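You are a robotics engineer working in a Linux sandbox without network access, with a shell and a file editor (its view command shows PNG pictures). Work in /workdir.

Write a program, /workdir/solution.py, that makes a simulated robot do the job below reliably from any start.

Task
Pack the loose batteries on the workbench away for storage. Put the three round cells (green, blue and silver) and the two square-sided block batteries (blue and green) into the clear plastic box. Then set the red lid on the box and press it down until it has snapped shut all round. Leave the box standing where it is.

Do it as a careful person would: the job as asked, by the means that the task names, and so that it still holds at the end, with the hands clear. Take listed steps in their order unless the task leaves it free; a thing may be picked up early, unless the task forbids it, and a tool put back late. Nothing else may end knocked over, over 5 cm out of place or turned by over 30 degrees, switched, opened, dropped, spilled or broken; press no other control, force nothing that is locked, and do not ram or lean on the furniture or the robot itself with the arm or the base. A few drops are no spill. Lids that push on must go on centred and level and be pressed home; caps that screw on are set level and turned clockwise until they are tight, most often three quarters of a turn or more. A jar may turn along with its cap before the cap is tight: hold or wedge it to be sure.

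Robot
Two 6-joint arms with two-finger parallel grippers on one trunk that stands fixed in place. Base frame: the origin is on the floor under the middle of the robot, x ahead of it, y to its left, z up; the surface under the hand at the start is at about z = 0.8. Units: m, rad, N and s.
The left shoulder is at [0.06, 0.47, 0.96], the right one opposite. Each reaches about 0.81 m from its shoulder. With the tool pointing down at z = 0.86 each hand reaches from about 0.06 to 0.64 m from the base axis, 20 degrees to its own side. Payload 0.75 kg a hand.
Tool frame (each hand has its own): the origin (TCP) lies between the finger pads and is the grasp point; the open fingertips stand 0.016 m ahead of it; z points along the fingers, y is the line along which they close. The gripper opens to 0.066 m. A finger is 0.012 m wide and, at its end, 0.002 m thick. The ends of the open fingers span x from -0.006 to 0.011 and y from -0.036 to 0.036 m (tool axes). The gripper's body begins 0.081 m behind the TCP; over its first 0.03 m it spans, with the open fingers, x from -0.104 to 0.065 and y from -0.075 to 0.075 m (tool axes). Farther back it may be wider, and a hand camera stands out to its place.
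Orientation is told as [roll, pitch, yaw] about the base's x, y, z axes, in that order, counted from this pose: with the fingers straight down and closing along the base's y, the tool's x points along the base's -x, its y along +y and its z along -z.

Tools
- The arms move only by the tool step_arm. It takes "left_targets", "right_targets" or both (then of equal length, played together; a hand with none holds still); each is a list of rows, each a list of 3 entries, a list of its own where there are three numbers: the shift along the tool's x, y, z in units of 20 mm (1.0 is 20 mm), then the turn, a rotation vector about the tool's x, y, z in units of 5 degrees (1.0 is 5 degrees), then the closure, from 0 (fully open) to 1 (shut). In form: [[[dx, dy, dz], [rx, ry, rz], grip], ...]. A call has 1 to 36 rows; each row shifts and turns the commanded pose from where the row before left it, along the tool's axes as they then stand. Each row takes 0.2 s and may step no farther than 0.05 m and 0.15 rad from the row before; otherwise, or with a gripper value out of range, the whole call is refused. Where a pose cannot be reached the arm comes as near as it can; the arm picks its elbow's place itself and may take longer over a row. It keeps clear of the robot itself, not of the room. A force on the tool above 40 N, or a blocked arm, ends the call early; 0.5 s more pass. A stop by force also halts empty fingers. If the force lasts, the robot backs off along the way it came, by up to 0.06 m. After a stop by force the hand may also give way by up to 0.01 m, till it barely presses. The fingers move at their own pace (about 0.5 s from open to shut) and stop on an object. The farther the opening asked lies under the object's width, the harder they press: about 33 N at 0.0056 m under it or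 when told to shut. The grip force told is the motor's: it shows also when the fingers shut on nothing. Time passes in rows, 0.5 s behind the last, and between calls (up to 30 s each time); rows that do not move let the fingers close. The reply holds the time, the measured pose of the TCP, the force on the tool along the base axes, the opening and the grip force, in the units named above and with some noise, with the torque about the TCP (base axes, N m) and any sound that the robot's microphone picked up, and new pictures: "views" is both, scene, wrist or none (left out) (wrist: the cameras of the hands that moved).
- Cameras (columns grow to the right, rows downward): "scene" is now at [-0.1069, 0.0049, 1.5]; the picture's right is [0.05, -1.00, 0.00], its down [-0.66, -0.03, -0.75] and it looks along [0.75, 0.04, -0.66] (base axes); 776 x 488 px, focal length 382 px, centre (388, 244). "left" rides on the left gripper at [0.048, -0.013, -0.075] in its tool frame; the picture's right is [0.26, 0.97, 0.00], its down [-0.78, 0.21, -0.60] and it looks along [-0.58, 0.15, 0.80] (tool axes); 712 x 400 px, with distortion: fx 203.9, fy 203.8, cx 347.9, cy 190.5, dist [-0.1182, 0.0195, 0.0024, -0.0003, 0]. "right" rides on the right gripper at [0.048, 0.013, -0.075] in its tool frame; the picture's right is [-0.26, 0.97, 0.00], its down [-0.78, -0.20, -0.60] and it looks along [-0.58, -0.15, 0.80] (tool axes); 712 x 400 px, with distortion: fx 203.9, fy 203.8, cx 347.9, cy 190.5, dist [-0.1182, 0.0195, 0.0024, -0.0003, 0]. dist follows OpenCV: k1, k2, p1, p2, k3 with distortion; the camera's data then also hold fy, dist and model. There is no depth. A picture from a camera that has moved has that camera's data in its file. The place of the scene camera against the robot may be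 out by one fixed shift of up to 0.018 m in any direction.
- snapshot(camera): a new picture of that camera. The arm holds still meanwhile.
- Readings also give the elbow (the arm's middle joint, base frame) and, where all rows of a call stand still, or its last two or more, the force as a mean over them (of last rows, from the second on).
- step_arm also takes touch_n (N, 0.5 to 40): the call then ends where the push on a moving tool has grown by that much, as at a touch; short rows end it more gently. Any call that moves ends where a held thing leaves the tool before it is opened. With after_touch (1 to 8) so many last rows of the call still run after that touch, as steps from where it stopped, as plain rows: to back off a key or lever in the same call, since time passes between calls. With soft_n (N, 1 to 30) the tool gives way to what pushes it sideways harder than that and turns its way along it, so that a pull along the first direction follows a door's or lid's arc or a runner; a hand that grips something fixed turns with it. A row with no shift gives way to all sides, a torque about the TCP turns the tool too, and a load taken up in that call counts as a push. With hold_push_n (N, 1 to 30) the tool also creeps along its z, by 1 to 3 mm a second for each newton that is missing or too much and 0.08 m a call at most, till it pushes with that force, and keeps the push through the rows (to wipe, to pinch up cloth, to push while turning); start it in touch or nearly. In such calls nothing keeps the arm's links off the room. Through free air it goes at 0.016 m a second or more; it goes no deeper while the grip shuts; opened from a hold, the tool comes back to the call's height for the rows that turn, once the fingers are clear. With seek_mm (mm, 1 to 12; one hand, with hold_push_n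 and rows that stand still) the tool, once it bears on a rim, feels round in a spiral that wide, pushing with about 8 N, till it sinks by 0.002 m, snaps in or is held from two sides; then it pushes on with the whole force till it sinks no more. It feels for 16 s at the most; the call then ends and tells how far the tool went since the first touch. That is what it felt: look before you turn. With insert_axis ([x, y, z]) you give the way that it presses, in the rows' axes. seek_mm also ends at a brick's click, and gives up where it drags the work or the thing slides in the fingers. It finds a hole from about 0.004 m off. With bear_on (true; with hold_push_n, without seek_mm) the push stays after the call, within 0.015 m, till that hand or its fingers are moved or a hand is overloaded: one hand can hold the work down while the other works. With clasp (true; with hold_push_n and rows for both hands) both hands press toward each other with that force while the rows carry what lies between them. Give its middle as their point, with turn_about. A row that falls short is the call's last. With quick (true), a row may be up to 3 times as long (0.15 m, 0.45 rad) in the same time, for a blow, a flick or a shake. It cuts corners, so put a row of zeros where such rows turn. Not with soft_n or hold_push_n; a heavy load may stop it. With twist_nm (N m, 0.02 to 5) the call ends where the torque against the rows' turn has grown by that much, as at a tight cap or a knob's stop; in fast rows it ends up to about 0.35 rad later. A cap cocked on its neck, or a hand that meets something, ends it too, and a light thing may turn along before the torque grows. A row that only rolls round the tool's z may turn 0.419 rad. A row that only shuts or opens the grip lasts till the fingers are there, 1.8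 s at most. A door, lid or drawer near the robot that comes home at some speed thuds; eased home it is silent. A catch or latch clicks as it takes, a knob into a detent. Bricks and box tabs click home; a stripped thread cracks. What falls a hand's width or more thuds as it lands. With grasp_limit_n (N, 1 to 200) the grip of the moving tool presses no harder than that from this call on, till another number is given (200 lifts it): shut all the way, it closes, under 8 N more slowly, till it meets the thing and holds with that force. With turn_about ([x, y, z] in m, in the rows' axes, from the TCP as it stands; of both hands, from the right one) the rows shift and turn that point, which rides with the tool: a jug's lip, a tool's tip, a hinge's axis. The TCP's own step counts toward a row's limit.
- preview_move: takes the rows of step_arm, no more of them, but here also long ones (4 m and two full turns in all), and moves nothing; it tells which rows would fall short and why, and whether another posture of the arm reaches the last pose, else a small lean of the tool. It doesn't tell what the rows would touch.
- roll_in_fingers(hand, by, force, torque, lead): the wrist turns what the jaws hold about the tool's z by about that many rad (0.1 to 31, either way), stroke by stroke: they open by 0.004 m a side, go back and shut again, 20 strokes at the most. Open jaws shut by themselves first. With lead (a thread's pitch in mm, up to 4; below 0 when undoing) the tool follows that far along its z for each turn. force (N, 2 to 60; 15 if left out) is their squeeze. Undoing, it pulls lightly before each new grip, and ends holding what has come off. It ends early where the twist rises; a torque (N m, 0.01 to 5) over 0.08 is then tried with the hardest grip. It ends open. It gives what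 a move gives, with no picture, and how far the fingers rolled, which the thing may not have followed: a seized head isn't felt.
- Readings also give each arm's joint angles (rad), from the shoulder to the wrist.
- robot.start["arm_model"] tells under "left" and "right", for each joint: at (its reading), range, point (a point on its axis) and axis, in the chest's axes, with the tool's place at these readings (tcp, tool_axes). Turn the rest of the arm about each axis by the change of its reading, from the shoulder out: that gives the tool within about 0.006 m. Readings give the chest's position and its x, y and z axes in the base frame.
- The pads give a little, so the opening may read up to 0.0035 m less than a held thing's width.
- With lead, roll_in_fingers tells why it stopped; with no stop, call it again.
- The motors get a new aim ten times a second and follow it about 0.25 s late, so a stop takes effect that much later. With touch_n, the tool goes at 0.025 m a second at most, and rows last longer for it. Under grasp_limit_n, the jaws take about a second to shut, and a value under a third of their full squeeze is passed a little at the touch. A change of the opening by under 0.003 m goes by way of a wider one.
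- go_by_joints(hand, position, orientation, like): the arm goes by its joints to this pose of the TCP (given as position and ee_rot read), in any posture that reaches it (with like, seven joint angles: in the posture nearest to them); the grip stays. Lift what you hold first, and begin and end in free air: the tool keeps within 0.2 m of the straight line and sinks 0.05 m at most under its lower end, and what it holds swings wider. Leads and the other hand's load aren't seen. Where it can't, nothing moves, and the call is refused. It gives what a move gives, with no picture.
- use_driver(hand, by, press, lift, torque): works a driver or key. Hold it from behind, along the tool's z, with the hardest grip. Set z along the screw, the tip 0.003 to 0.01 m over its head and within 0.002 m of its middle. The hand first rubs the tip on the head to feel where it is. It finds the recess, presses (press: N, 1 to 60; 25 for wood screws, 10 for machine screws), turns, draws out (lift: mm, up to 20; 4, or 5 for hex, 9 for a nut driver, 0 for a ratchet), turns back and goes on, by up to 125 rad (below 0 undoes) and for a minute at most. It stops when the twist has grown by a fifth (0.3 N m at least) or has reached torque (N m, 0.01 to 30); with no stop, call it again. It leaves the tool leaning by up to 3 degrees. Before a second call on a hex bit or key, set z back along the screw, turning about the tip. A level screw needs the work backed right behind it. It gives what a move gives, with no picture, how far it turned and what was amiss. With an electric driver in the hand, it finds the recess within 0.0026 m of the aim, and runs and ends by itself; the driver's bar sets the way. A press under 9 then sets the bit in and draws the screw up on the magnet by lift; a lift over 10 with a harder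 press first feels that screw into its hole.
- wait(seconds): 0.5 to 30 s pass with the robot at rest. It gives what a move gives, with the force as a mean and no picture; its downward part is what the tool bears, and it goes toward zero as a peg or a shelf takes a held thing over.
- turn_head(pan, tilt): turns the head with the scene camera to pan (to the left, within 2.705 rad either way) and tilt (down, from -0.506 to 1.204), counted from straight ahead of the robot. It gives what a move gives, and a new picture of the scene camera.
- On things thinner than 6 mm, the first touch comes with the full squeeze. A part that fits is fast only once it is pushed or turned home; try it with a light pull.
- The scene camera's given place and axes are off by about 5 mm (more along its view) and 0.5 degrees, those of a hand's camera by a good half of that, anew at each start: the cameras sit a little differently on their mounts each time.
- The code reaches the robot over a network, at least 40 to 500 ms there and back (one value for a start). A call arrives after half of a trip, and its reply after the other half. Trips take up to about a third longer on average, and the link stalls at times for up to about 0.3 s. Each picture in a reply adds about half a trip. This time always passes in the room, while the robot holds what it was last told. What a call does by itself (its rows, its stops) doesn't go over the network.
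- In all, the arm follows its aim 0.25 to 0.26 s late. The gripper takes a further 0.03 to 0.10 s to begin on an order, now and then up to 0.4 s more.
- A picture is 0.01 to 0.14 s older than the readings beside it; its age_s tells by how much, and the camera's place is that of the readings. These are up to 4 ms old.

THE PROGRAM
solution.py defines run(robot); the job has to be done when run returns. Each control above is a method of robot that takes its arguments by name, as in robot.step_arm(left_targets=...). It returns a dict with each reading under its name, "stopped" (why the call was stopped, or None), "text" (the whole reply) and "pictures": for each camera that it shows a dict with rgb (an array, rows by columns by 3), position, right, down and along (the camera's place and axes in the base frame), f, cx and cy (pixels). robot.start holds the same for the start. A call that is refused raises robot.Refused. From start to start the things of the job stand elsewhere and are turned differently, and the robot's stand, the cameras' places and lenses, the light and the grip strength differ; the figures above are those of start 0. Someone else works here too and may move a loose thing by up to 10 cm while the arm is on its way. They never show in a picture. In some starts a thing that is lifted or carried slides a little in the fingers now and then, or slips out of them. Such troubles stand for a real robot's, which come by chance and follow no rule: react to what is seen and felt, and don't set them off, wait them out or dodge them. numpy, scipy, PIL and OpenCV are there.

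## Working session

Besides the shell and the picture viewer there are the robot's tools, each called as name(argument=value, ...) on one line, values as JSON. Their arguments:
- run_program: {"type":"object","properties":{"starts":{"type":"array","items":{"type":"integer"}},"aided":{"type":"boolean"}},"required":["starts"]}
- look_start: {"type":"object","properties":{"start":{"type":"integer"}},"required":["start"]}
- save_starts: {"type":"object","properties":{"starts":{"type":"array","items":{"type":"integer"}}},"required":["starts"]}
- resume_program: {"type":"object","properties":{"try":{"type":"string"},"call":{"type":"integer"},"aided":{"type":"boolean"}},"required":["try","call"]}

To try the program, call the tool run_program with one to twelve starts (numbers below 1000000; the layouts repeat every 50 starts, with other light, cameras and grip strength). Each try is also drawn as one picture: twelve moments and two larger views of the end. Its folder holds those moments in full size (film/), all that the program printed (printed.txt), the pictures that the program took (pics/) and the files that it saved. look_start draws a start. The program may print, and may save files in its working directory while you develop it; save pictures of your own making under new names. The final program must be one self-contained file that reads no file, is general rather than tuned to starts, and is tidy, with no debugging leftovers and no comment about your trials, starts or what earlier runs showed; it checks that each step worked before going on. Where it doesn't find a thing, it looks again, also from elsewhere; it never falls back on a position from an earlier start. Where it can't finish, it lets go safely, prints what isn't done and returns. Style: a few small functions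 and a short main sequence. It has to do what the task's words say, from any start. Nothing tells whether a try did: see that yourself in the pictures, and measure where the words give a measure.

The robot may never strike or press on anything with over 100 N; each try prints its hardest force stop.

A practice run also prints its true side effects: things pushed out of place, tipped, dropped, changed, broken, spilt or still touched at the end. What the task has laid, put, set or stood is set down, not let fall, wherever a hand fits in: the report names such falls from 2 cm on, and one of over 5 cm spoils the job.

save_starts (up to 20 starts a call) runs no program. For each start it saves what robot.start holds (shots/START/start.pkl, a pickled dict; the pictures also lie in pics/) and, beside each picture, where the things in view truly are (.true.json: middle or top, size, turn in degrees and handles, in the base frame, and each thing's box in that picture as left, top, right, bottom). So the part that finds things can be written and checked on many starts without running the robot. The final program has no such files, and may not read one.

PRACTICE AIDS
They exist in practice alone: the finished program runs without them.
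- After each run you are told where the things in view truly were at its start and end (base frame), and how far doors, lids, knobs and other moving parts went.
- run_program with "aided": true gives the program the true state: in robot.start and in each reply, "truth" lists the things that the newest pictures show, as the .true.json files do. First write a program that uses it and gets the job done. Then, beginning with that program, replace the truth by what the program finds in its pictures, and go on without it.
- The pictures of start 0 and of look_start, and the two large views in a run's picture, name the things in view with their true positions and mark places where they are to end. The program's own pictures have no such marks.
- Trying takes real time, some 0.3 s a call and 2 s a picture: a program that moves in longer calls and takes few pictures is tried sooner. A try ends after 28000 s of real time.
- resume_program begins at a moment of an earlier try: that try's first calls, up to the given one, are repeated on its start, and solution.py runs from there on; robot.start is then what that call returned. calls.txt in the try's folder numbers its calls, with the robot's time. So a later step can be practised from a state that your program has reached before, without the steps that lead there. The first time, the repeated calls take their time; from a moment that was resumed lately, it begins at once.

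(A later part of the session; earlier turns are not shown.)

View /workdir/v/a.png

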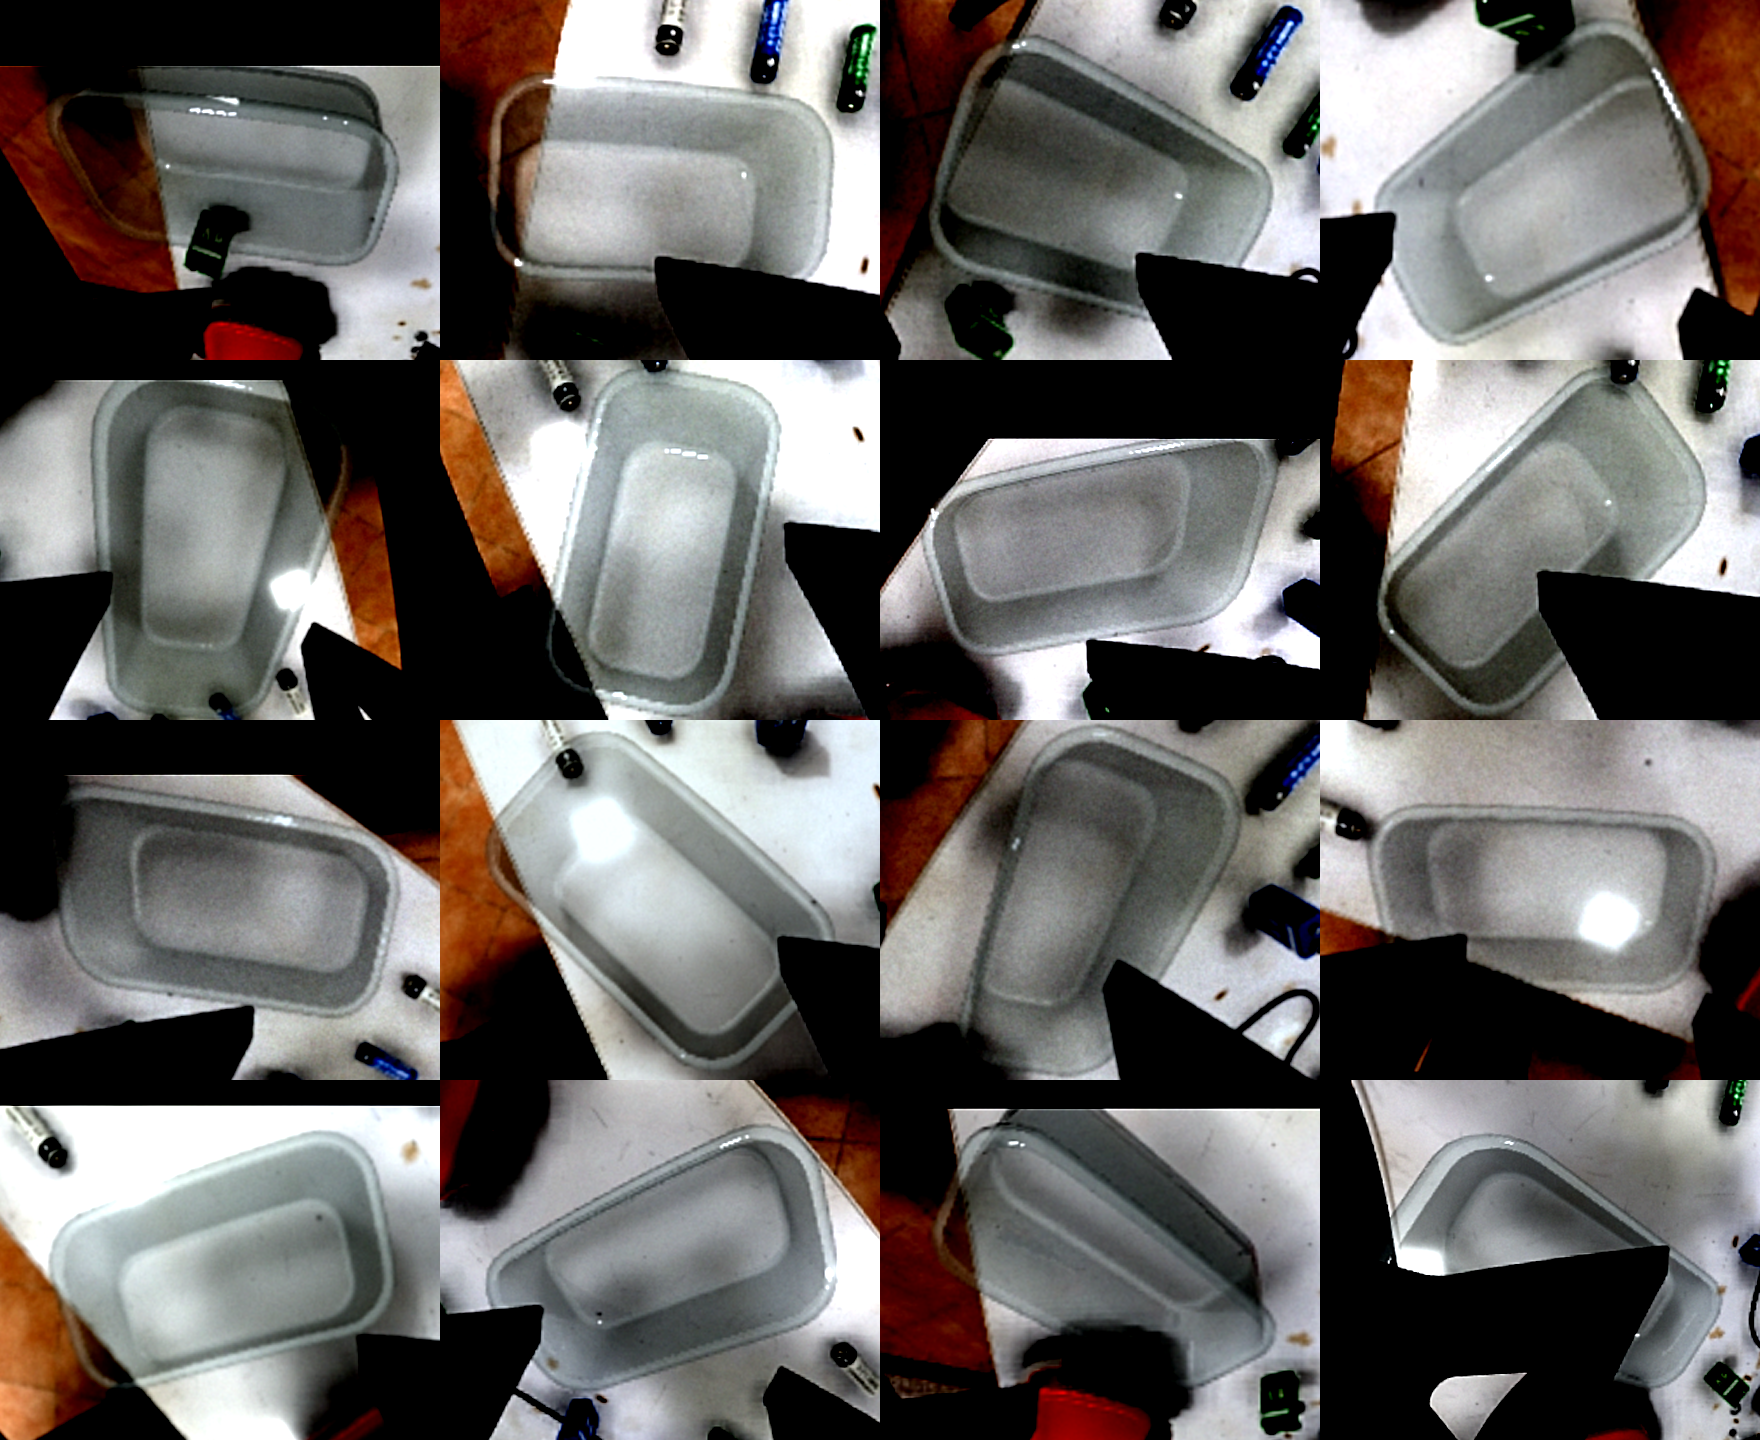

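```bash
cd /workdir && ls && cat kin.py && cat mot.py
```

```text
__pycache__
bx.py
cam.py
carve.py
crop.py
dev.py
edge.py
f1.py
f2.py
g1.py
g2.py
g3.py
gt.pkl
h1.py
kin.py
m1.py
m2.py
mont.py
mot.py
mounts.pkl
ov.py
pics
pl.py
plot.py
runs
shapes.py
shots
solution.py
start0
tab.py
v
x_place.py
x_press.py
x_tol.py
import numpy as np
from scipy.spatial.transform import Rotation as Rot
R_DOWN=np.diag([-1.,1.,-1.])
def rv(v): return Rot.from_rotvec(v).as_matrix()
def lg(R): return Rot.from_matrix(R).as_rotvec()
def rz(a): return rv([0,0,a])
def read_pose(r,h):
    return np.array(r[h+'_position'],float), Rot.from_euler('xyz',r[h+'_ee_rot']).as_matrix()@R_DOWN
class Chain:
    def __init__(s,start,h):
        m=start['arm_model'][h]; k=[0,1,3,4,5,6]
        A=np.array(start['chest axes']).T; c=np.array(start['chest position'])
        s.at=np.array(m['at'])[k]; s.ax=np.array(m['axis'])[k]@A.T; s.ax/=np.linalg.norm(s.ax,axis=1)[:,None]
        s.pt=np.array(m['point'])[k]@A.T+c; s.rng=np.array(m['range'])[k]
        s.tcp=A@m['tcp']+c; s.R=Rot.from_matrix(A@np.array(m['tool_axes']).T).as_matrix()
    def fk(s,q,full=False):
        R=np.eye(3);t=np.zeros(3);ax=[];pt=[]
        for i in range(6):
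            ax.append(R@s.ax[i]);pt.append(R@s.pt[i]+t)
            Ri=rv(s.ax[i]*(q[i]-s.at[i]))
            t=t+R@(s.pt[i]-Ri@s.pt[i]);R=R@Ri
        p=R@s.tcp+t
        if full:
            ax=np.array(ax);pt=np.array(pt)
            return p,R@s.R,np.vstack([np.cross(ax,p-pt).T,ax.T]),pt
        return p,R@s.R
    def ik(s,p,R,q0,it=60):
        q=np.array(q0,float)
        for _ in range(it):
            pp,RR,J,_=s.fk(q,True)
            e=np.r_[p-pp,0.2*lg(R@RR.T)]
            if np.linalg.norm(e)<1e-4: return q,True
            J=J.copy();J[3:]*=0.2
            d=J.T@np.linalg.solve(J@J.T+1e-4*np.eye(6),e)
            q=np.clip(q+d*min(1,0.4/np.abs(d).max()),s.rng[:,0],s.rng[:,1])
        return q,False
def q6(r,h): return np.array(r[h+'_joint angles'])[[0,1,3,4,5,6]]
def frame(z,y):
    z=np.array(z,float);z/=np.linalg.norm(z);y=np.array(y,float);y=y-z*(y@z);y/=np.linalg.norm(y)
    return np.c_[np.cross(y,z),y,z]
def ry(a): return rv([0,a,0])
def ik2(S,p,R):
    w=p-0.1997*R[:,2]-S;d=np.linalg.norm(w);U,F=np.hypot(.3,.05955),.3
    if d>U+F: return []
    a=np.arctan2(np.hypot(w[0],w[1]),w[2]);up=a-np.arccos((U*U+d*d-F*F)/(2*U*d));fo=a+np.arccos((F*F+d*d-U*U)/(2*F*d))
    q0=np.arctan2(w[1],w[0]);q1=up-np.arctan2(.05955,.3);M=(rz(q0)@ry(fo)).T@R
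    return [np.array([q0,q1,fo-q1,np.arctan2(s*M[1,2],s*M[0,2]),s*np.arccos(np.clip(M[2,2],-1,1)),np.arctan2(s*M[2,1],-s*M[2,0])]) for s in(1,-1)]
import numpy as np,pickle,builtins,os
from kin import *
np.set_printoptions(precision=4,suppress=True,linewidth=200)
def print(*a):
    with open("log.txt","a") as f: builtins.print(*a,file=f)
D=np.radians
CAL={(0,'right'):((-3.15,-0.56,-1.26),(-0.28,-0.05,-0.12,0.86,-0.69,-4.58)),(0,'left'):((2.38,-0.64,1.72),(0.07,0.38,-0.14,-0.41,0.89,3.26)),
(1,'right'):((-2.13,3.15,-1.66),(1.65,0.07,-0.08,-4.78,-0.85,2.18)),(1,'left'):((5.17,0.83,1.25),(-0.4,-0.03,0.25,1.26,1.27,-2.24)),
(2,'right'):((10.07,-1.36,1.09),(0.23,0.09,0.38,-0.46,2.61,-0.13)),(2,'left'):((-1.86,-3.46,-1.45),(0.91,0.31,-0.57,-3.21,0.01,-2.48)),
(4,'right'):((-2.27,1.53,-0.61),(0.53,0.27,-0.4,-1.72,-0.13,-3.44)),(4,'left'):((-4.55,0.61,-0.19),(-0.49,0.23,-0.66,1.7,-0.59,2.21))}
UP=np.array([-2,-4,-3,-2,-3,-2])/1e3
DN=np.array([2,22,3,2,3,2])/1e3
S0=pickle.load(open('/workdir/shots/0/start.pkl','rb'))
class Rig:
    def __init__(s,robot):
        s.robot=robot;s.start=int(os.getcwd().split('start')[-1].split('_')[0]);s.r=robot.start;s.T={};s.LOG=[];s.n=0
        s.arms={h:Arm(s,h) for h in('left','right')};s.take(robot.start,True)
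    def take(s,r,reset=False):
        s.r=r
        for a in s.arms.values(): a.take(r,reset or 'commanded pose is now' in r['text'])
        s.truth(r)
    def truth(s,r):
        for t in r.get('truth') or []:
            n=t['name']
            if 'block' in n:
                c=[k for k in s.T if 'block' in k];d=[np.linalg.norm(np.subtract(s.T[k]['centre'],t['centre'])) for k in c]
                n=c[int(np.argmin(d))] if len(c)==2 or (c and d[0]<0.01) else 'block%d'%len(c)
            s.T[n]=t
    def tell(s,*names):
        for k,t in s.T.items():
            if any(n in k for n in names): print('    T',k,t['centre'],t.get('yaw'),t.get('tilt'),t.get('foot_top_z'),{a:b for a,b in t.items() if a not in('name','centre','yaw','tilt','foot_top_z','size','box')} or '')
    def snap(s,cam,tag=''):
        o=s.robot.snapshot(camera=cam);s.truth(o);s.n+=1
        s.LOG.append(dict(cam=cam,pic=o['pictures'][cam],r={k:v for k,v in s.r.items() if k!='pictures'},truth=o.get('truth'),tag=tag))
        pickle.dump(s.LOG,open('log.pkl','wb'));print('  snap',s.n,cam,tag)
class Arm:
    def __init__(s,rig,h):
        s.rig=rig;s.h=h;s.learned=np.zeros((2,6));s.chain=Chain(rig.robot.start if 'arm_model' in rig.robot.start else S0,h)
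        b,d=CAL.get((rig.start,h),(np.zeros(3),np.zeros(6)));s.b=np.array(b)/1e3;s.d=D(d)
        r=rig.r;s.g=1. if r[h+'_grip_force']>3 else float(np.clip(1-r[h+'_width']/0.066,0,1))
    def take(s,r,reset):
        p,R=read_pose(r,s.h);q=q6(r,s.h);pp,RR,J,_=s.chain.fk(q,True);W=np.r_[1,1,1,.2,.2,.2];J=J*W[:,None]
        s.q=q+np.linalg.solve(J.T@J+0.03**2*np.eye(6),J.T@(W*np.r_[p-pp,lg(R@RR.T)]))
        if reset: s.cp,s.cR,s.cq=p,R,s.q.copy()
        if not hasattr(s,'tp'): s.tp,s.tR=s.pose()
    def pose(s,q=None):
        p,R=s.chain.fk((s.q if q is None else q)+s.d);return p+s.b,R
    def solve(s,p,R,seed):
        q,ok=s.chain.ik(np.array(p)-s.b,R,seed+s.d)
        if not ok: raise RuntimeError('IK FAIL %s'%p)
        return q-s.d
    def band(s,q):
        reach=.3*(np.sin(q[1]+.2)+np.sin(q[1]+q[2]))
        return np.array([[-3,-5,-5,-2.5,-3.5,-2.5],[3,10+52*reach,7,2.5,3.5,2.5]])/1e3+s.learned
    def play(s,Q,g=None,hold=0,learn=True,**k):
        s.g=s.g if g is None else g;rows=[];last=q0=s.q;d=np.zeros(6)
        for q in Q:
            d=np.clip((q-last)*len(Q)/np.array([2,1.5,3,5,5,8])*1e3,-1,1);d*=np.abs(d);last=q;B=s.band(q)
            s.cq=q-B.mean(0)+d*(B[1]-B[0])/2;p,R=s.chain.fk(s.cq)
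            rows.append([(s.cR.T@(p-s.cp)/0.02).tolist(),(np.degrees(lg(s.cR.T@R))/5).tolist(),float(s.g)]);s.cp,s.cR=p,R
        rows+=[[[0,0,0],[0,0,0],float(s.g)]]*hold
        for i in range(0,len(rows),36):
            r=s.rig.robot.step_arm(**{s.h+'_targets':rows[i:i+36]},**k);s.rig.n+=1;s.rig.take(r)
            if r['stopped']: return r
        if len(Q) and learn:
            s.learned+=np.array([d>.9,d<-.9])*np.array([.4,.7,.4,.3,.3,.3])*np.clip(s.q-q,-.01,.01)
            s.learned=np.clip(s.learned,-.012,.012)
            with open('band.txt','a') as f: builtins.print(s.h,*q,*d,*(s.q-s.cq),*(q-q0),file=f)
        return r
    def grip(s,g,**k):
        s.play([s.q],g,hold=k.pop('hold',1),**k);s.say('grip')
    def line(s,p,R=None,g=None,step=0.02,say=True,**k):
        p0,R0=s.pose();R=s.tR if R is None else R;p=np.array(p,float);w=lg(R@R0.T);s.tp,s.tR=p,R
        n=max(1,int(np.ceil(max(np.linalg.norm(p-p0)/step,np.linalg.norm(w)/0.1))));Q=[];q=s.q
        for t in np.arange(1,n+1)/n: q=s.solve(p0+(p-p0)*t,rv(w*t)@R0,q);Q.append(q)
        r=s.play(Q,g,**k)
        if say: s.say('line')
        return r
    def seed(s,p,R):
        Q=[q*([-1,1,1,-1,1,-1] if s.h=='left' else 1)-s.d for q in ik2(s.chain.pt[1],np.array(p)-s.b,R)]
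        Q=[q for q in Q if (q>s.chain.rng[:,0]).all() and (q<s.chain.rng[:,1]).all()]
        return min(Q,key=lambda q:np.linalg.norm(q-s.q)+0.5*abs(q[3])+0.3*abs(q[5]))
    def jump(s,p,R,q=None):
        q=s.seed(p,R) if q is None else s.solve(p,R,np.array(q));s.tp,s.tR=np.array(p,float),R;pp,RR=s.chain.fk(q)
        r=s.rig.robot.go_by_joints(hand=s.h,position=pp.tolist(),orientation=Rot.from_matrix(RR@R_DOWN.T).as_euler('xyz').tolist(),like=[q[0],q[1],0,*q[2:]])
        s.rig.n+=1;s.rig.take(r);s.cp,s.cR,s.cq=pp,RR,q;s.say('jump');print('   wanted q',q.round(2))
    def swing(s,p,R,g=None,q=None):
        q=s.seed(p,R) if q is None else s.solve(p,R,np.array(q));s.tp,s.tR=np.array(p,float),R;n=1
        while True:
            Q=[s.q+(q-s.q)*t for t in np.arange(n+1)/n];P=[s.chain.fk(x) for x in Q]
            if all(np.linalg.norm(a[0]-b[0])<0.03 and np.linalg.norm(lg(a[1].T@b[1]))<0.1 for a,b in zip(P,P[1:])) and np.abs(q-s.q).max()/n<0.12: break
            n+=2
        s.play(Q[1:],g);s.say('swing');print('   wanted q',q.round(2))
    def err(s):
        p,R=s.pose();return (p-s.tp)*1e3,np.degrees(lg(R@s.tR.T))
    def settle(s,tol=1.2,n=6):
        h=[]
        for i in range(n):
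            e,w=s.err();h.append(e.round(1).tolist())
            if np.linalg.norm(e)<tol and np.linalg.norm(w)<1.2: break
            s.line(s.tp,s.tR,say=False)
        s.say('settle%d'%i);print('      ',h)
    def say(s,tag=''):
        p,R=s.pose();r=s.rig.r;h=s.h;e,w=s.err()
        extra=[l for l in r['text'].split('\n') if not l.startswith(('time','left_','right_','chest','head','left joints','right joints'))]
        print(s.rig.n,tag,h[0],p,'e',e.round(1),w.round(1),'F',r[h+'_contact_force'],'q',s.q.round(2),'w',r[h+'_width'],r[h+'_grip_force'],r['stopped'] or '',extra or '')
def aim(az,lean,roll=0):
    return rz(az)@rv([0,-lean,0])@R_DOWN@rz(roll)
def rim_point(c,yaw,az):
    """point of the lid outline whose inward normal has azimuth az"""
    n=rz(-yaw)@-np.array([np.cos(az),np.sin(az),0]);s=np.sign(n.round(3))
    return np.array([c[0],c[1],0])+rz(yaw)@(s*[.0554,.0194,0]+.029*n)

CAMP={'left':np.array([48.11,-12.78,-74.11])/1e3,'right':np.array([48.23,12.72,-74.76])/1e3}
def lidpose(t,az):
    return np.array(t['centre']),rv(np.array([-np.sin(az),np.cos(az),0])*D(t['tilt']))@rz(D(t['yaw']))
def wrap(a,p=np.pi): return (a+p/2)%p-p/2
```

```bash
cd /workdir && cat cam.py edge.py shapes.py tab.py f2.py g1.py bx.py
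```

```text
import numpy as np,cv2
class Cam:
    def __init__(s,pic):
        s.rgb=pic['rgb'];s.p=np.array(pic['position'],float)
        u,_,v=np.linalg.svd(np.c_[pic['right'],pic['down'],pic['along']]);s.R=u@v
        s.K=np.array([[pic['f'],0,pic['cx']],[0,pic.get('fy',pic['f']),pic['cy']],[0,0,1.]]);s.dist=np.array(pic.get('dist',np.zeros(5)),float)
    def pix(s,X):
        x=X[...,0]/X[...,2];y=X[...,1]/X[...,2];r=x*x+y*y;k1,k2,p1,p2,k3=s.dist
        g=1+k1*r+k2*r*r+k3*r**3
        return np.stack([(x*g+2*p1*x*y+p2*(r+2*x*x))*s.K[0,0]+s.K[0,2],(y*g+p1*(r+2*y*y)+2*p2*x*y)*s.K[1,1]+s.K[1,2]],-1)
    def proj(s,P): return s.pix((np.asarray(P,float)-s.p)@s.R)
    def ray(s,uv):
        n=cv2.undistortPointsIter(np.asarray(uv,float).reshape(-1,1,2),s.K,s.dist,None,None,(3,50,1e-9)).reshape(-1,2)
        return np.c_[n,np.ones(len(n))]
import numpy as np,cv2
from scipy.ndimage import gaussian_filter1d
from scipy.optimize import least_squares
def sample(img,uv):
    uv=uv.astype(np.float32)
    return cv2.remap(img,uv[...,0],uv[...,1],cv2.INTER_LINEAR,borderMode=cv2.BORDER_REPLICATE)
def find_edges(ch,uv,n,reach,signed=True):
    """offset along n of the steepest fall of ch; strength"""
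    s=np.arange(-reach-2,reach+2.01,0.5)
    prof=sample(ch,uv[:,None]+n[:,None]*s[None,:,None])
    g=-gaussian_filter1d(prof,1.4,axis=1,order=1,mode='nearest')*2
    if g.ndim==3: g=np.linalg.norm(g,axis=2)
    elif not signed: g=np.abs(g)
    k=np.argmax((g*np.exp(-0.5*(s/(reach))**2))[:,4:-4],1)+4;i=np.arange(len(k))
    a,b,c=g[i,k-1],g[i,k],g[i,k+1]
    peak=(b>=a)&(b>=c)
    off=s[k]+0.25*np.clip((c-a)/np.maximum(2*b-a-c,1e-6),-1,1)
    H,W=ch.shape[:2];ins=(uv[:,0]>3)&(uv[:,0]<W-4)&(uv[:,1]>3)&(uv[:,1]<H-4)
    return off,b*peak*ins
import numpy as np
from kin import rv,rz,lg
def ring(a,b,r,z,n=7):
    t=np.linspace(0,np.pi/2,n);P=[]
    for k,(sx,sy) in enumerate(((1,1),(-1,1),(-1,-1),(1,-1))):
        u=t+k*np.pi/2;P.append(np.c_[sx*(a-r)+r*np.cos(u),sy*(b-r)+r*np.sin(u),np.full(n,z)])
    return np.vstack(P)
def dense(P,step=0.004):
    Q=[]
    for a,b in zip(P,np.roll(P,-1,0)):
        n=max(1,int(np.ceil(np.linalg.norm(b-a)/step)));Q+= [a+(b-a)*i/n for i in range(n)]
    return np.array(Q)
def wire(t):
    n=t['name'];c=np.array([*t['centre'][:2],0]);
    if n=='lid': L=[ring(.085,.049,.022,z) for z in (.842,.859)]
    elif 'spares box' in n: L=[ring(.081,.045,.022,.861),ring(.068,.033,.015,.8)]
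    elif 'block' in n: L=[ring(.013,.009,.002,z,2) for z in (.8,.845)]
    elif 'cell' in n: L=[ring(.007,.025,.001,.807,2)]
    elif 'nut' in n or 'washer' in n: L=[ring(.005,.005,.005,.803,2)]
    elif 'board' in n: L=[ring(t['size'][0]/2,t['size'][1]/2,.001,.804,2)]
    else: return []
    return [dense(l)@rz(np.radians(t['yaw'])).T+c for l in L]
import json,sys,glob,pickle
def truth(s):
    T={}
    for c in ('scene','left','right'):
        for t in json.load(open(f'shots/{s}/pics/000_{c}.true.json'))['things']:
            T[(t['name'],tuple(t['centre']))]=t
    return list(T.values())
if __name__=='__main__':
  for s in map(int,sys.argv[1:]):
    d=pickle.load(open(f'shots/{s}/start.pkl','rb'))
    print('==',s,d['head pan, tilt'],d['pictures']['scene']['position'],d['pictures']['scene']['f'],d['pictures']['left']['f'],d['pictures']['left']['dist'],d['left_position'],d['right_position'])
    for t in truth(s):
        if any(k in t['name'] for k in ('cell','batt','lid','box','dish')):
            print('   ',t['name'][:14].ljust(14),t['centre'],t.get('size'),t.get('yaw'),t.get('tilt'),t.get('foot_top_z'))
from cam import *
from kin import *
from edge import *
import pickle,scipy.sparse as sp
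np.set_printoptions(precision=2,suppress=True,linewidth=200)
views=[];keys=[]
def add(key,pic,r,h):
    c=Cam(pic);p,R=read_pose(r,h);c.p=R.T@(c.p-p);c.R=R.T@c.R;c.w=r[h+'_width'];c.h=h
    if key not in keys: keys.append(key)
    c.k=keys.index(key);g=c.rgb.max(2).astype(np.float32);c.ch=-g;c.ch0=-np.minimum(g,np.percentile(g,80)*0.55);views.append(c)
for s in range(20):
    d=pickle.load(open(f'shots/{s}/start.pkl','rb'))
    for h in('left','right'): add((s,h),d['pictures'][h],d,h)
for s in(0,1,2,4):
    for l in pickle.load(open(f'runs/005_start{s}/log.pkl','rb')):
        if l['tag']=='finger': add((s,l['cam']),l['pic'],l['r'],l['cam'])
for h in('left','right'):
    V=[v for v in views if v.h==h];p=np.mean([v.p for v in V],0);R=Rot.from_matrix([v.R for v in V]).mean().as_matrix()
    print(h,(p*1e3).round(2),R.T.round(4).tolist())
    for v in V: v.p,v.R=p,R
# tip z, tip xP, tip xM, tip y in, tip y out, ridge x,y at -30, back edge x,y at -50, bulge x,z,r,yout
S0=np.array([15,6,-5,0,1,19,15,-16,0,21,-52,7,20.])
def model(S,v,cp):
    zt,xp,xm,yi,yo,xr,yr,xb,yb,bx,bz,br,by=S/1e3;out=[]
    for s in(-1,1):
        def seg(a,b,n,flip):
            a=np.array(a);b=np.array(b);a[1]=s*(a[1]+v.w/2);b[1]=s*(b[1]+v.w/2)
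            t=(np.arange(n)+.7)/(n+.4);P=a+(b-a)*t[:,None];out.append((P,P+(b-a)*0.01*flip*s))
        seg([xp,yo,zt],[xr,yr,-.03],14,1)
        if v.w>0.04 or (v.w>0.015 and s*v.p[1]<0):
            seg([xm,yi,zt],[xb,yb,-.05],14,-1)
            seg([xp-.002,yi,zt],[xm+.002,yi,zt],2,-1)
        a=np.radians(np.linspace(-25,25,6));f=lambda a:np.c_[bx+br*np.cos(a),np.full(6,s*(by+v.w/2)),bz+br*np.sin(a)]
        out.append((f(a),f(a-0.01*s)))
        d=np.array([cp[0]-bx,cp[2]-bz]);a=np.arctan2(d[1],d[0])+np.arccos(br/np.linalg.norm(d));x,z=bx+br*np.cos(a),bz+br*np.sin(a)
        seg([x,.013,z],[x,by-.003,z],3,1)
    return np.vstack([o[0] for o in out]),np.vstack([o[1] for o in out])
def proj(S,v,m):
    cp=v.p+m[:3]/1e3;R=rv(np.radians(m[3:]))@v.R;P,Q=model(S,v,cp)
    u=v.pix((P-cp)@R);t=v.pix((Q-cp)@R)-u;t/=np.linalg.norm(t,axis=1)[:,None]
    return u,np.c_[t[:,1],-t[:,0]]
M=np.zeros((len(keys),6));S=S0.copy();sig=np.array([2,2,2,.3,.3,.3])
for it,reach in enumerate([25,15,10,8,5,4,3,3,2,2,2]):
    n=len(S);H=np.zeros((n+M.size,)*2);g=np.zeros(n+M.size);rs=[]
    for v in views:
        u,nn=proj(S,v,M[v.k]);off,st=find_edges(v.ch0 if reach>4 else v.ch,u,nn,reach);w=(st>8)/(1+(off/(reach/5))**2)/max(.4,reach/5)**2
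        J=[]
        for i in range(n+6):
            d=np.zeros(n+6);d[i]=1e-3;J.append(((proj(S+d[:n],v,M[v.k]+d[n:])[0]-u)*nn).sum(1)/1e-3)
        J=np.array(J).T;ix=np.r_[np.arange(n),n+6*v.k+np.arange(6)]
        H[np.ix_(ix,ix)]+=J.T@(J*w[:,None]);g[ix]+=J.T@(w*off);rs+=list(off[st>8])
    pr=np.r_[np.full(n,1/9.),np.tile(1/sig**2,len(M))];H+=np.diag(pr);g-=pr*np.r_[S-S0,M.ravel()]
    d=np.linalg.solve(H,g);S+=d[:n];M+=d[n:].reshape(-1,6)
    print(reach,np.median(np.abs(rs)).round(2),S)
print(np.sqrt(np.diag(np.linalg.inv(H)))[:n+12]);print(M.std(0),M.mean(0));print(M[:10]);print(np.linalg.norm(M[:,:3],axis=1))
pickle.dump(dict(zip(keys,M)),open('mounts.pkl','wb'))
ims=[]
for v in [views[i] for i in(0,3,41,43)]:
    im=cv2.resize(v.rgb[...,::-1],None,fx=2,fy=2);u,nn=proj(S,v,M[v.k])
    for a,b in zip(u*2+.5,nn): cv2.line(im,tuple(a.round().astype(int)),tuple((a+6*b).round().astype(int)),(0,255,255))
    ims.append(im[250:700,180:1230])
cv2.imwrite('v/a.png',np.vstack(ims[1:3]))
from cam import *
from kin import *
from edge import *
from shapes import ring
import pickle,sys
from tab import truth
np.set_printoptions(precision=2,suppress=True,linewidth=200)
NOM={'left':([48.11,-12.78,-74.11],[[0.2567, 0.9665, -0.0002], [-0.7757, 0.2059, -0.5966], [-0.5765, 0.1533, 0.8026]]),'right':([48.23,12.72,-74.76],[[-0.2554, 0.9668, -0.0004], [-0.7759, -0.2052, -0.5966], [-0.5769, -0.1521, 0.8025]])}
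MO=pickle.load(open('mounts.pkl','rb'))
def mount(s,h):
    m=MO[s,h];return (np.array(NOM[h][0])+m[:3])/1e3,rv(np.radians(m[3:]))@Rot.from_matrix(np.array(NOM[h][1]).T).as_matrix()
def hull(P,eye):
    D=P-eye;D=D/np.linalg.norm(D,axis=1)[:,None];m=D.mean(0);F=frame(m,[0.3,0.5,0.1]);Q=D@F
    ix=cv2.convexHull((Q[:,:2]/Q[:,2:]).astype(np.float32)*1000,returnPoints=False)[:,0]
    return ix,D[ix]
def silhouette(P,eye,step):
    ix,D=hull(P,eye);L=np.linalg.norm(np.roll(D,-1,0)-D,axis=1);c=np.r_[0,np.cumsum(L)]
    s=np.arange(step/2,c[-1],step);k=np.searchsorted(c,s)-1;t=(s-c[k])/L[k]
    return ix[k],np.roll(ix,-1)[k],t[:,None]
def finger_mask(c,cp,cR,w):
    m=np.zeros(c.rgb.shape[:2],np.uint8)
    for s in(-1,1):
        for P in([[9,0,16],[-2,0,16],[9,2,16],[-2,2,16],[20,26,-42],[20,4,-42],[-26,5,-50],[-26,26,-50]],[[x,y,z] for y in(4,26) for x,z in((-26,-50),(18,-41),(24,-43),(28,-50),(26,-56),(22,-72),(-20,-72))]):
            P=np.array(P)/1e3;P[:,1]=s*(P[:,1]+w/2);a,b,t=silhouette(P,cp,0.02);X=(P[a]*(1-t)+P[b]*t-cp)@cR
            X[:,2]=np.maximum(X[:,2],np.hypot(X[:,0],X[:,1])/3)
            cv2.fillPoly(m,[c.pix(X).round().astype(np.int32)],1)
    m[-45:]=1
    return cv2.dilate(m,np.ones((9,9)))
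# lid a,b,r,h,rho,taper, block a,b,r,h, cell r,l
G0=np.array([84.5,49,22,17,4,0.5,13,8.75,2,45,7,24.5])
def shape(n,G):
    a,b,r,h,rho,tp,ba,bb,br,bh,cr,cl=G/1e3
    if n=='lid':
        return np.vstack([ring(a,b,r,.842)]+[ring(a-tp-d,b-tp-d,r-tp-d,.842+h-rho+rho*np.sin(t)) for t in np.radians([0,22,45,68,90]) for d in [rho*(1-np.cos(t))]])
    if n=='block': return np.vstack([ring(ba,bb,br,.8+z,3) for z in(0,bh)])
    t=np.linspace(0,2*np.pi,16,endpoint=False)
    return np.vstack([np.c_[cr*np.cos(t),np.full(16,y),.8068+cr*np.sin(t)] for y in(-cl,cl)])
def chans(rgb):
    f=rgb.astype(np.float32);v=f.reshape(-1,3)[::7];l=v.min(1);wh=np.median(v[l>np.percentile(l,75)],0);f=f/wh.astype(np.float32)*180
    r,g,b=f[...,0],f[...,1],f[...,2]
    return dict(red=r-(g+b)/2,green=g-(r+b)/2,blue=b-(r+g)/2,dark=-f.min(2),rgb=f,R=(r>1.7*g)&(r-g>35)&(r>1.7*b),G=(g>1.25*r)&(g>1.15*b)&(g-r>15),B=(b>1.4*r)&(b>1.15*g)&(b-r>20))
def objects(s):
    O=[];T=truth(s);bl=sorted([t for t in T if 'block' in t['name']],key=lambda t:-t['centre'][1])
    for t in T:
        n=t['name'];pose=(np.array([*t['centre'][:2],0]),rz(np.radians(t.get('yaw',0))))
        if n=='lid':O.append(('lid','red',pose))
        elif 'block' in n:O.append(('block','blue' if t is bl[0] else 'green',pose))
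        elif 'cell' in n and 'silver' not in n:O.append(('cell',n.split()[0],pose))
    return O
def campose(v,d):
    R=rv(np.radians(d[3:]))@v.tR;p=v.tp+d[:3]/1e3
    return p+R@v.mp,R@v.mR
def points(v,G):
    return [shape(n,G)@R.T+p for n,c,(p,R) in v.O]
def setup(v,G,d):
    cp,cR=campose(v,d);v.S=[]
    for P,(n,c,_) in zip(points(v,G),v.O):
        a,b,t=silhouette(P,cp,0.012);X=(P[a]*(1-t)+P[b]*t-cp)@cR;ok=X[:,2]>np.hypot(X[:,0],X[:,1])/2.2
        u=v.pix(X);ok&=(u>4).all(1)&(u<[707,395]).all(1);ui=np.clip(u,0,[711,399]).astype(int);ok&=v.fm[ui[:,1],ui[:,0]]==0
        v.S.append((a[ok],b[ok],t[ok]))
def proj(v,PP,d,dt=0):
    cp,cR=campose(v,d)
    return [v.pix((P[a]*(1-t-dt)+P[b]*(t+dt)-cp)@cR) for P,(a,b,t) in zip(PP,v.S)]
def measure(v,G,d,reach):
    setup(v,G,d);PP=points(v,G);U=proj(v,PP,d);U2=proj(v,PP,d,1e-3);out=[]
    for u,u2,(n,c,_) in zip(U,U2,v.O):
        if len(u)==0: out.append((u,u,u[:,0],u[:,0]));continue
        t=u2-u;t/=np.linalg.norm(t,axis=1)[:,None];nn=np.c_[t[:,1],-t[:,0]]
        off,st=find_edges(v.C[c if reach>3 else 'dark'],u,nn,reach)
        e=u+nn*off[:,None];M=v.C[c[0].upper()].astype(np.float32)
        ok=(st>6)&(sample(M,(e-2.5*nn)[None])[0]>.5)&(sample(v.C['rgb'],(e+2.5*nn)[None])[0].min(1)>75)
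        out.append((u,nn,off,ok*1.))
    return [np.concatenate(x) for x in zip(*out)]
def lin(v,G,d,reach,withG=False):
    u,nn,off,ok=measure(v,G,d,reach);sg=max(.4,reach/4);w=ok/(1+(off/sg)**2)/sg**2;PP=points(v,G);J=[]
    for i in range(6): J.append(((np.vstack(proj(v,PP,d+np.eye(6)[i]*1e-3))-u)*nn).sum(1)/1e-3)
    if withG:
        for i in range(len(G)): J.append(((np.vstack(proj(v,points(v,G+np.eye(len(G))[i]*1e-3),d))-u)*nn).sum(1)/1e-3)
    J=np.array(J).T;v.res=off[ok>0];v.dbg=(u,nn,off,ok)
    return J.T@(J*w[:,None]),J.T@(w*off)
PR=np.array([1/100]*3+[1/25]*3)
def load(s,run):
    V=[]
    for l in pickle.load(open(f'runs/{run}_start{s}/log.pkl','rb')):
        if l['tag']!='cal':continue
        v=Cam(l['pic']);v.h=l['cam'];v.r=l['r'];v.s=s;v.tp,v.tR=read_pose(v.r,v.h);v.mp,v.mR=mount(s,v.h);v.O=objects(s);v.C=chans(v.rgb);v.fm=finger_mask(v,v.mp,v.mR,v.r[v.h+'_width']);V.append(v)
    return V
def coarse(v,G):
    best=[];B={c:cv2.GaussianBlur(v.C[c[0].upper()].astype(np.float32),(0,0),3) for c in('red','green','blue')}
    setup(v,G,np.zeros(6));PP=points(v,G);U=proj(v,PP,np.zeros(6));U2=proj(v,PP,np.zeros(6),1e-3);N=[]
    for u,u2 in zip(U,U2): t=u2-u;t/=np.linalg.norm(t,axis=1)[:,None]+1e-12;N.append(np.c_[t[:,1],-t[:,0]])
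    g=np.arange(-6,6.1,1.5)
    for a in np.stack(np.meshgrid(g,g,g),-1).reshape(-1,3):
        d=np.r_[0,0,0,a];sc=0
        for u,n,(nm,c,_) in zip(proj(v,PP,d),N,v.O):
            if len(u): sc+=(sample(B[c],(u-4*n)[None])-sample(B[c],(u+4*n)[None])).sum()
        best.append((sc,tuple(d)))
    return np.array(max(best)[1])
if __name__=='__main__':
  out=[]
  for s in(0,1,2,4):
    V=load(s,'005');G=G0.copy()
    for v in V:
        v.d=coarse(v,G)
        for reach in(12,10,8,8,6,6,4,4,3,3):
            H,g=lin(v,G,v.d,reach);v.d=v.d+np.linalg.solve(H+np.diag(PR),g-PR*v.d)
    for it in range(5):
        HG=np.eye(len(G));gG=G0-G
        for v in V:
            H,g=lin(v,G,v.d,2,True);v.Hi=np.linalg.inv(H[:6,:6]+np.diag(PR));v.B=H[:6,6:];v.g=g[:6]-PR*v.d
            if np.median(np.abs(v.res))<0.6: HG=HG+H[6:,6:]-v.B.T@v.Hi@v.B;gG=gG+g[6:]-v.B.T@v.Hi@v.g
        dG=np.linalg.solve(HG,gG);G+=dG
        for v in V: v.d=v.d+v.Hi@(v.g-v.B@dG)
    print(s,G,np.median([np.median(np.abs(v.res)) for v in V]))
    for v in V:
        out.append(dict(s=s,h=v.h,r=v.r,d=v.d,cov=v.Hi,n=len(v.res),res=np.median(np.abs(v.res))))
        if s==0 and len(out)%3==0: print(v.h,v.d,np.sqrt(np.diag(v.Hi)),len(v.res),np.median(np.abs(v.res)).round(2),q6(v.r,v.h))
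    if s==0:
        ims=[]
        for v in V[::18]:
            im=cv2.resize(v.rgb[...,::-1],None,fx=2,fy=2)
            for a,o in zip(v.dbg[0]*2+.5,v.dbg[3]): cv2.circle(im,tuple(a.round().astype(int)),1,(0,255,255) if o else (255,0,255),-1)
            ims.append(im[:600,300:1100])
        cv2.imwrite('v/a.png',np.vstack([np.hstack(ims[:2]),np.hstack(ims[2:])]))
  pickle.dump(out,open('gt.pkl','wb'))
from g1 import *
from mot import CAL,S0
from shapes import dense
GT={(o['s'],o['h'],o['r']['time']):o for o in pickle.load(open('gt.pkl','rb'))}
def views(s):
    b=[t for t in truth(s) if 'spares' in t['name']][0];V=[]
    for v in load(s,'005'):
        o=GT[s,v.h,v.r['time']]
        if o['res']>.3 or o['n']<35 or np.sqrt(np.diag(o['cov']))[:3].max()>1.5: continue
        v.p,v.R=campose(v,o['d']);v.bc=np.array([*b['centre'][:2],.8]);v.bR=rz(np.radians(b['yaw']))
        P=dense(ring(.081,.045,.025,.061))@v.bR.T+v.bc;X=(P-v.p)@v.R
        if (X[:,2]<np.hypot(X[:,0],X[:,1])/2).any(): continue
        u=v.pix(X);ok=(u>2).all(1)&(u<[709,397]).all(1);ui=np.clip(u,0,[711,399]).astype(int);v.vis=(ok&(v.fm[ui[:,1],ui[:,0]]==0)).mean();v.u=u
        if v.vis>.6: V.append(v)
    return sorted(V,key=lambda v:-v.vis**3*cv2.contourArea(v.u.astype(np.float32)))
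if __name__=='__main__':
  rows=[]
  for s in(0,1,2,4):
    ims=[]
    for v in views(s)[:4]:
        c=(v.u.max(0)+v.u.min(0))/2;k=400/(np.ptp(v.u,axis=0).max()+25)
        im=cv2.warpAffine(v.C['rgb'][...,::-1].copy(),np.array([[k,0,220-k*c[0]],[0,k,180-k*c[1]]]),(440,360),flags=cv2.INTER_CUBIC)
        ims.append(np.clip((im-120)*3.2,0,255).astype(np.uint8))
    rows.append(np.hstack(ims))
  cv2.imwrite('v/a.png',np.vstack(rows))
```

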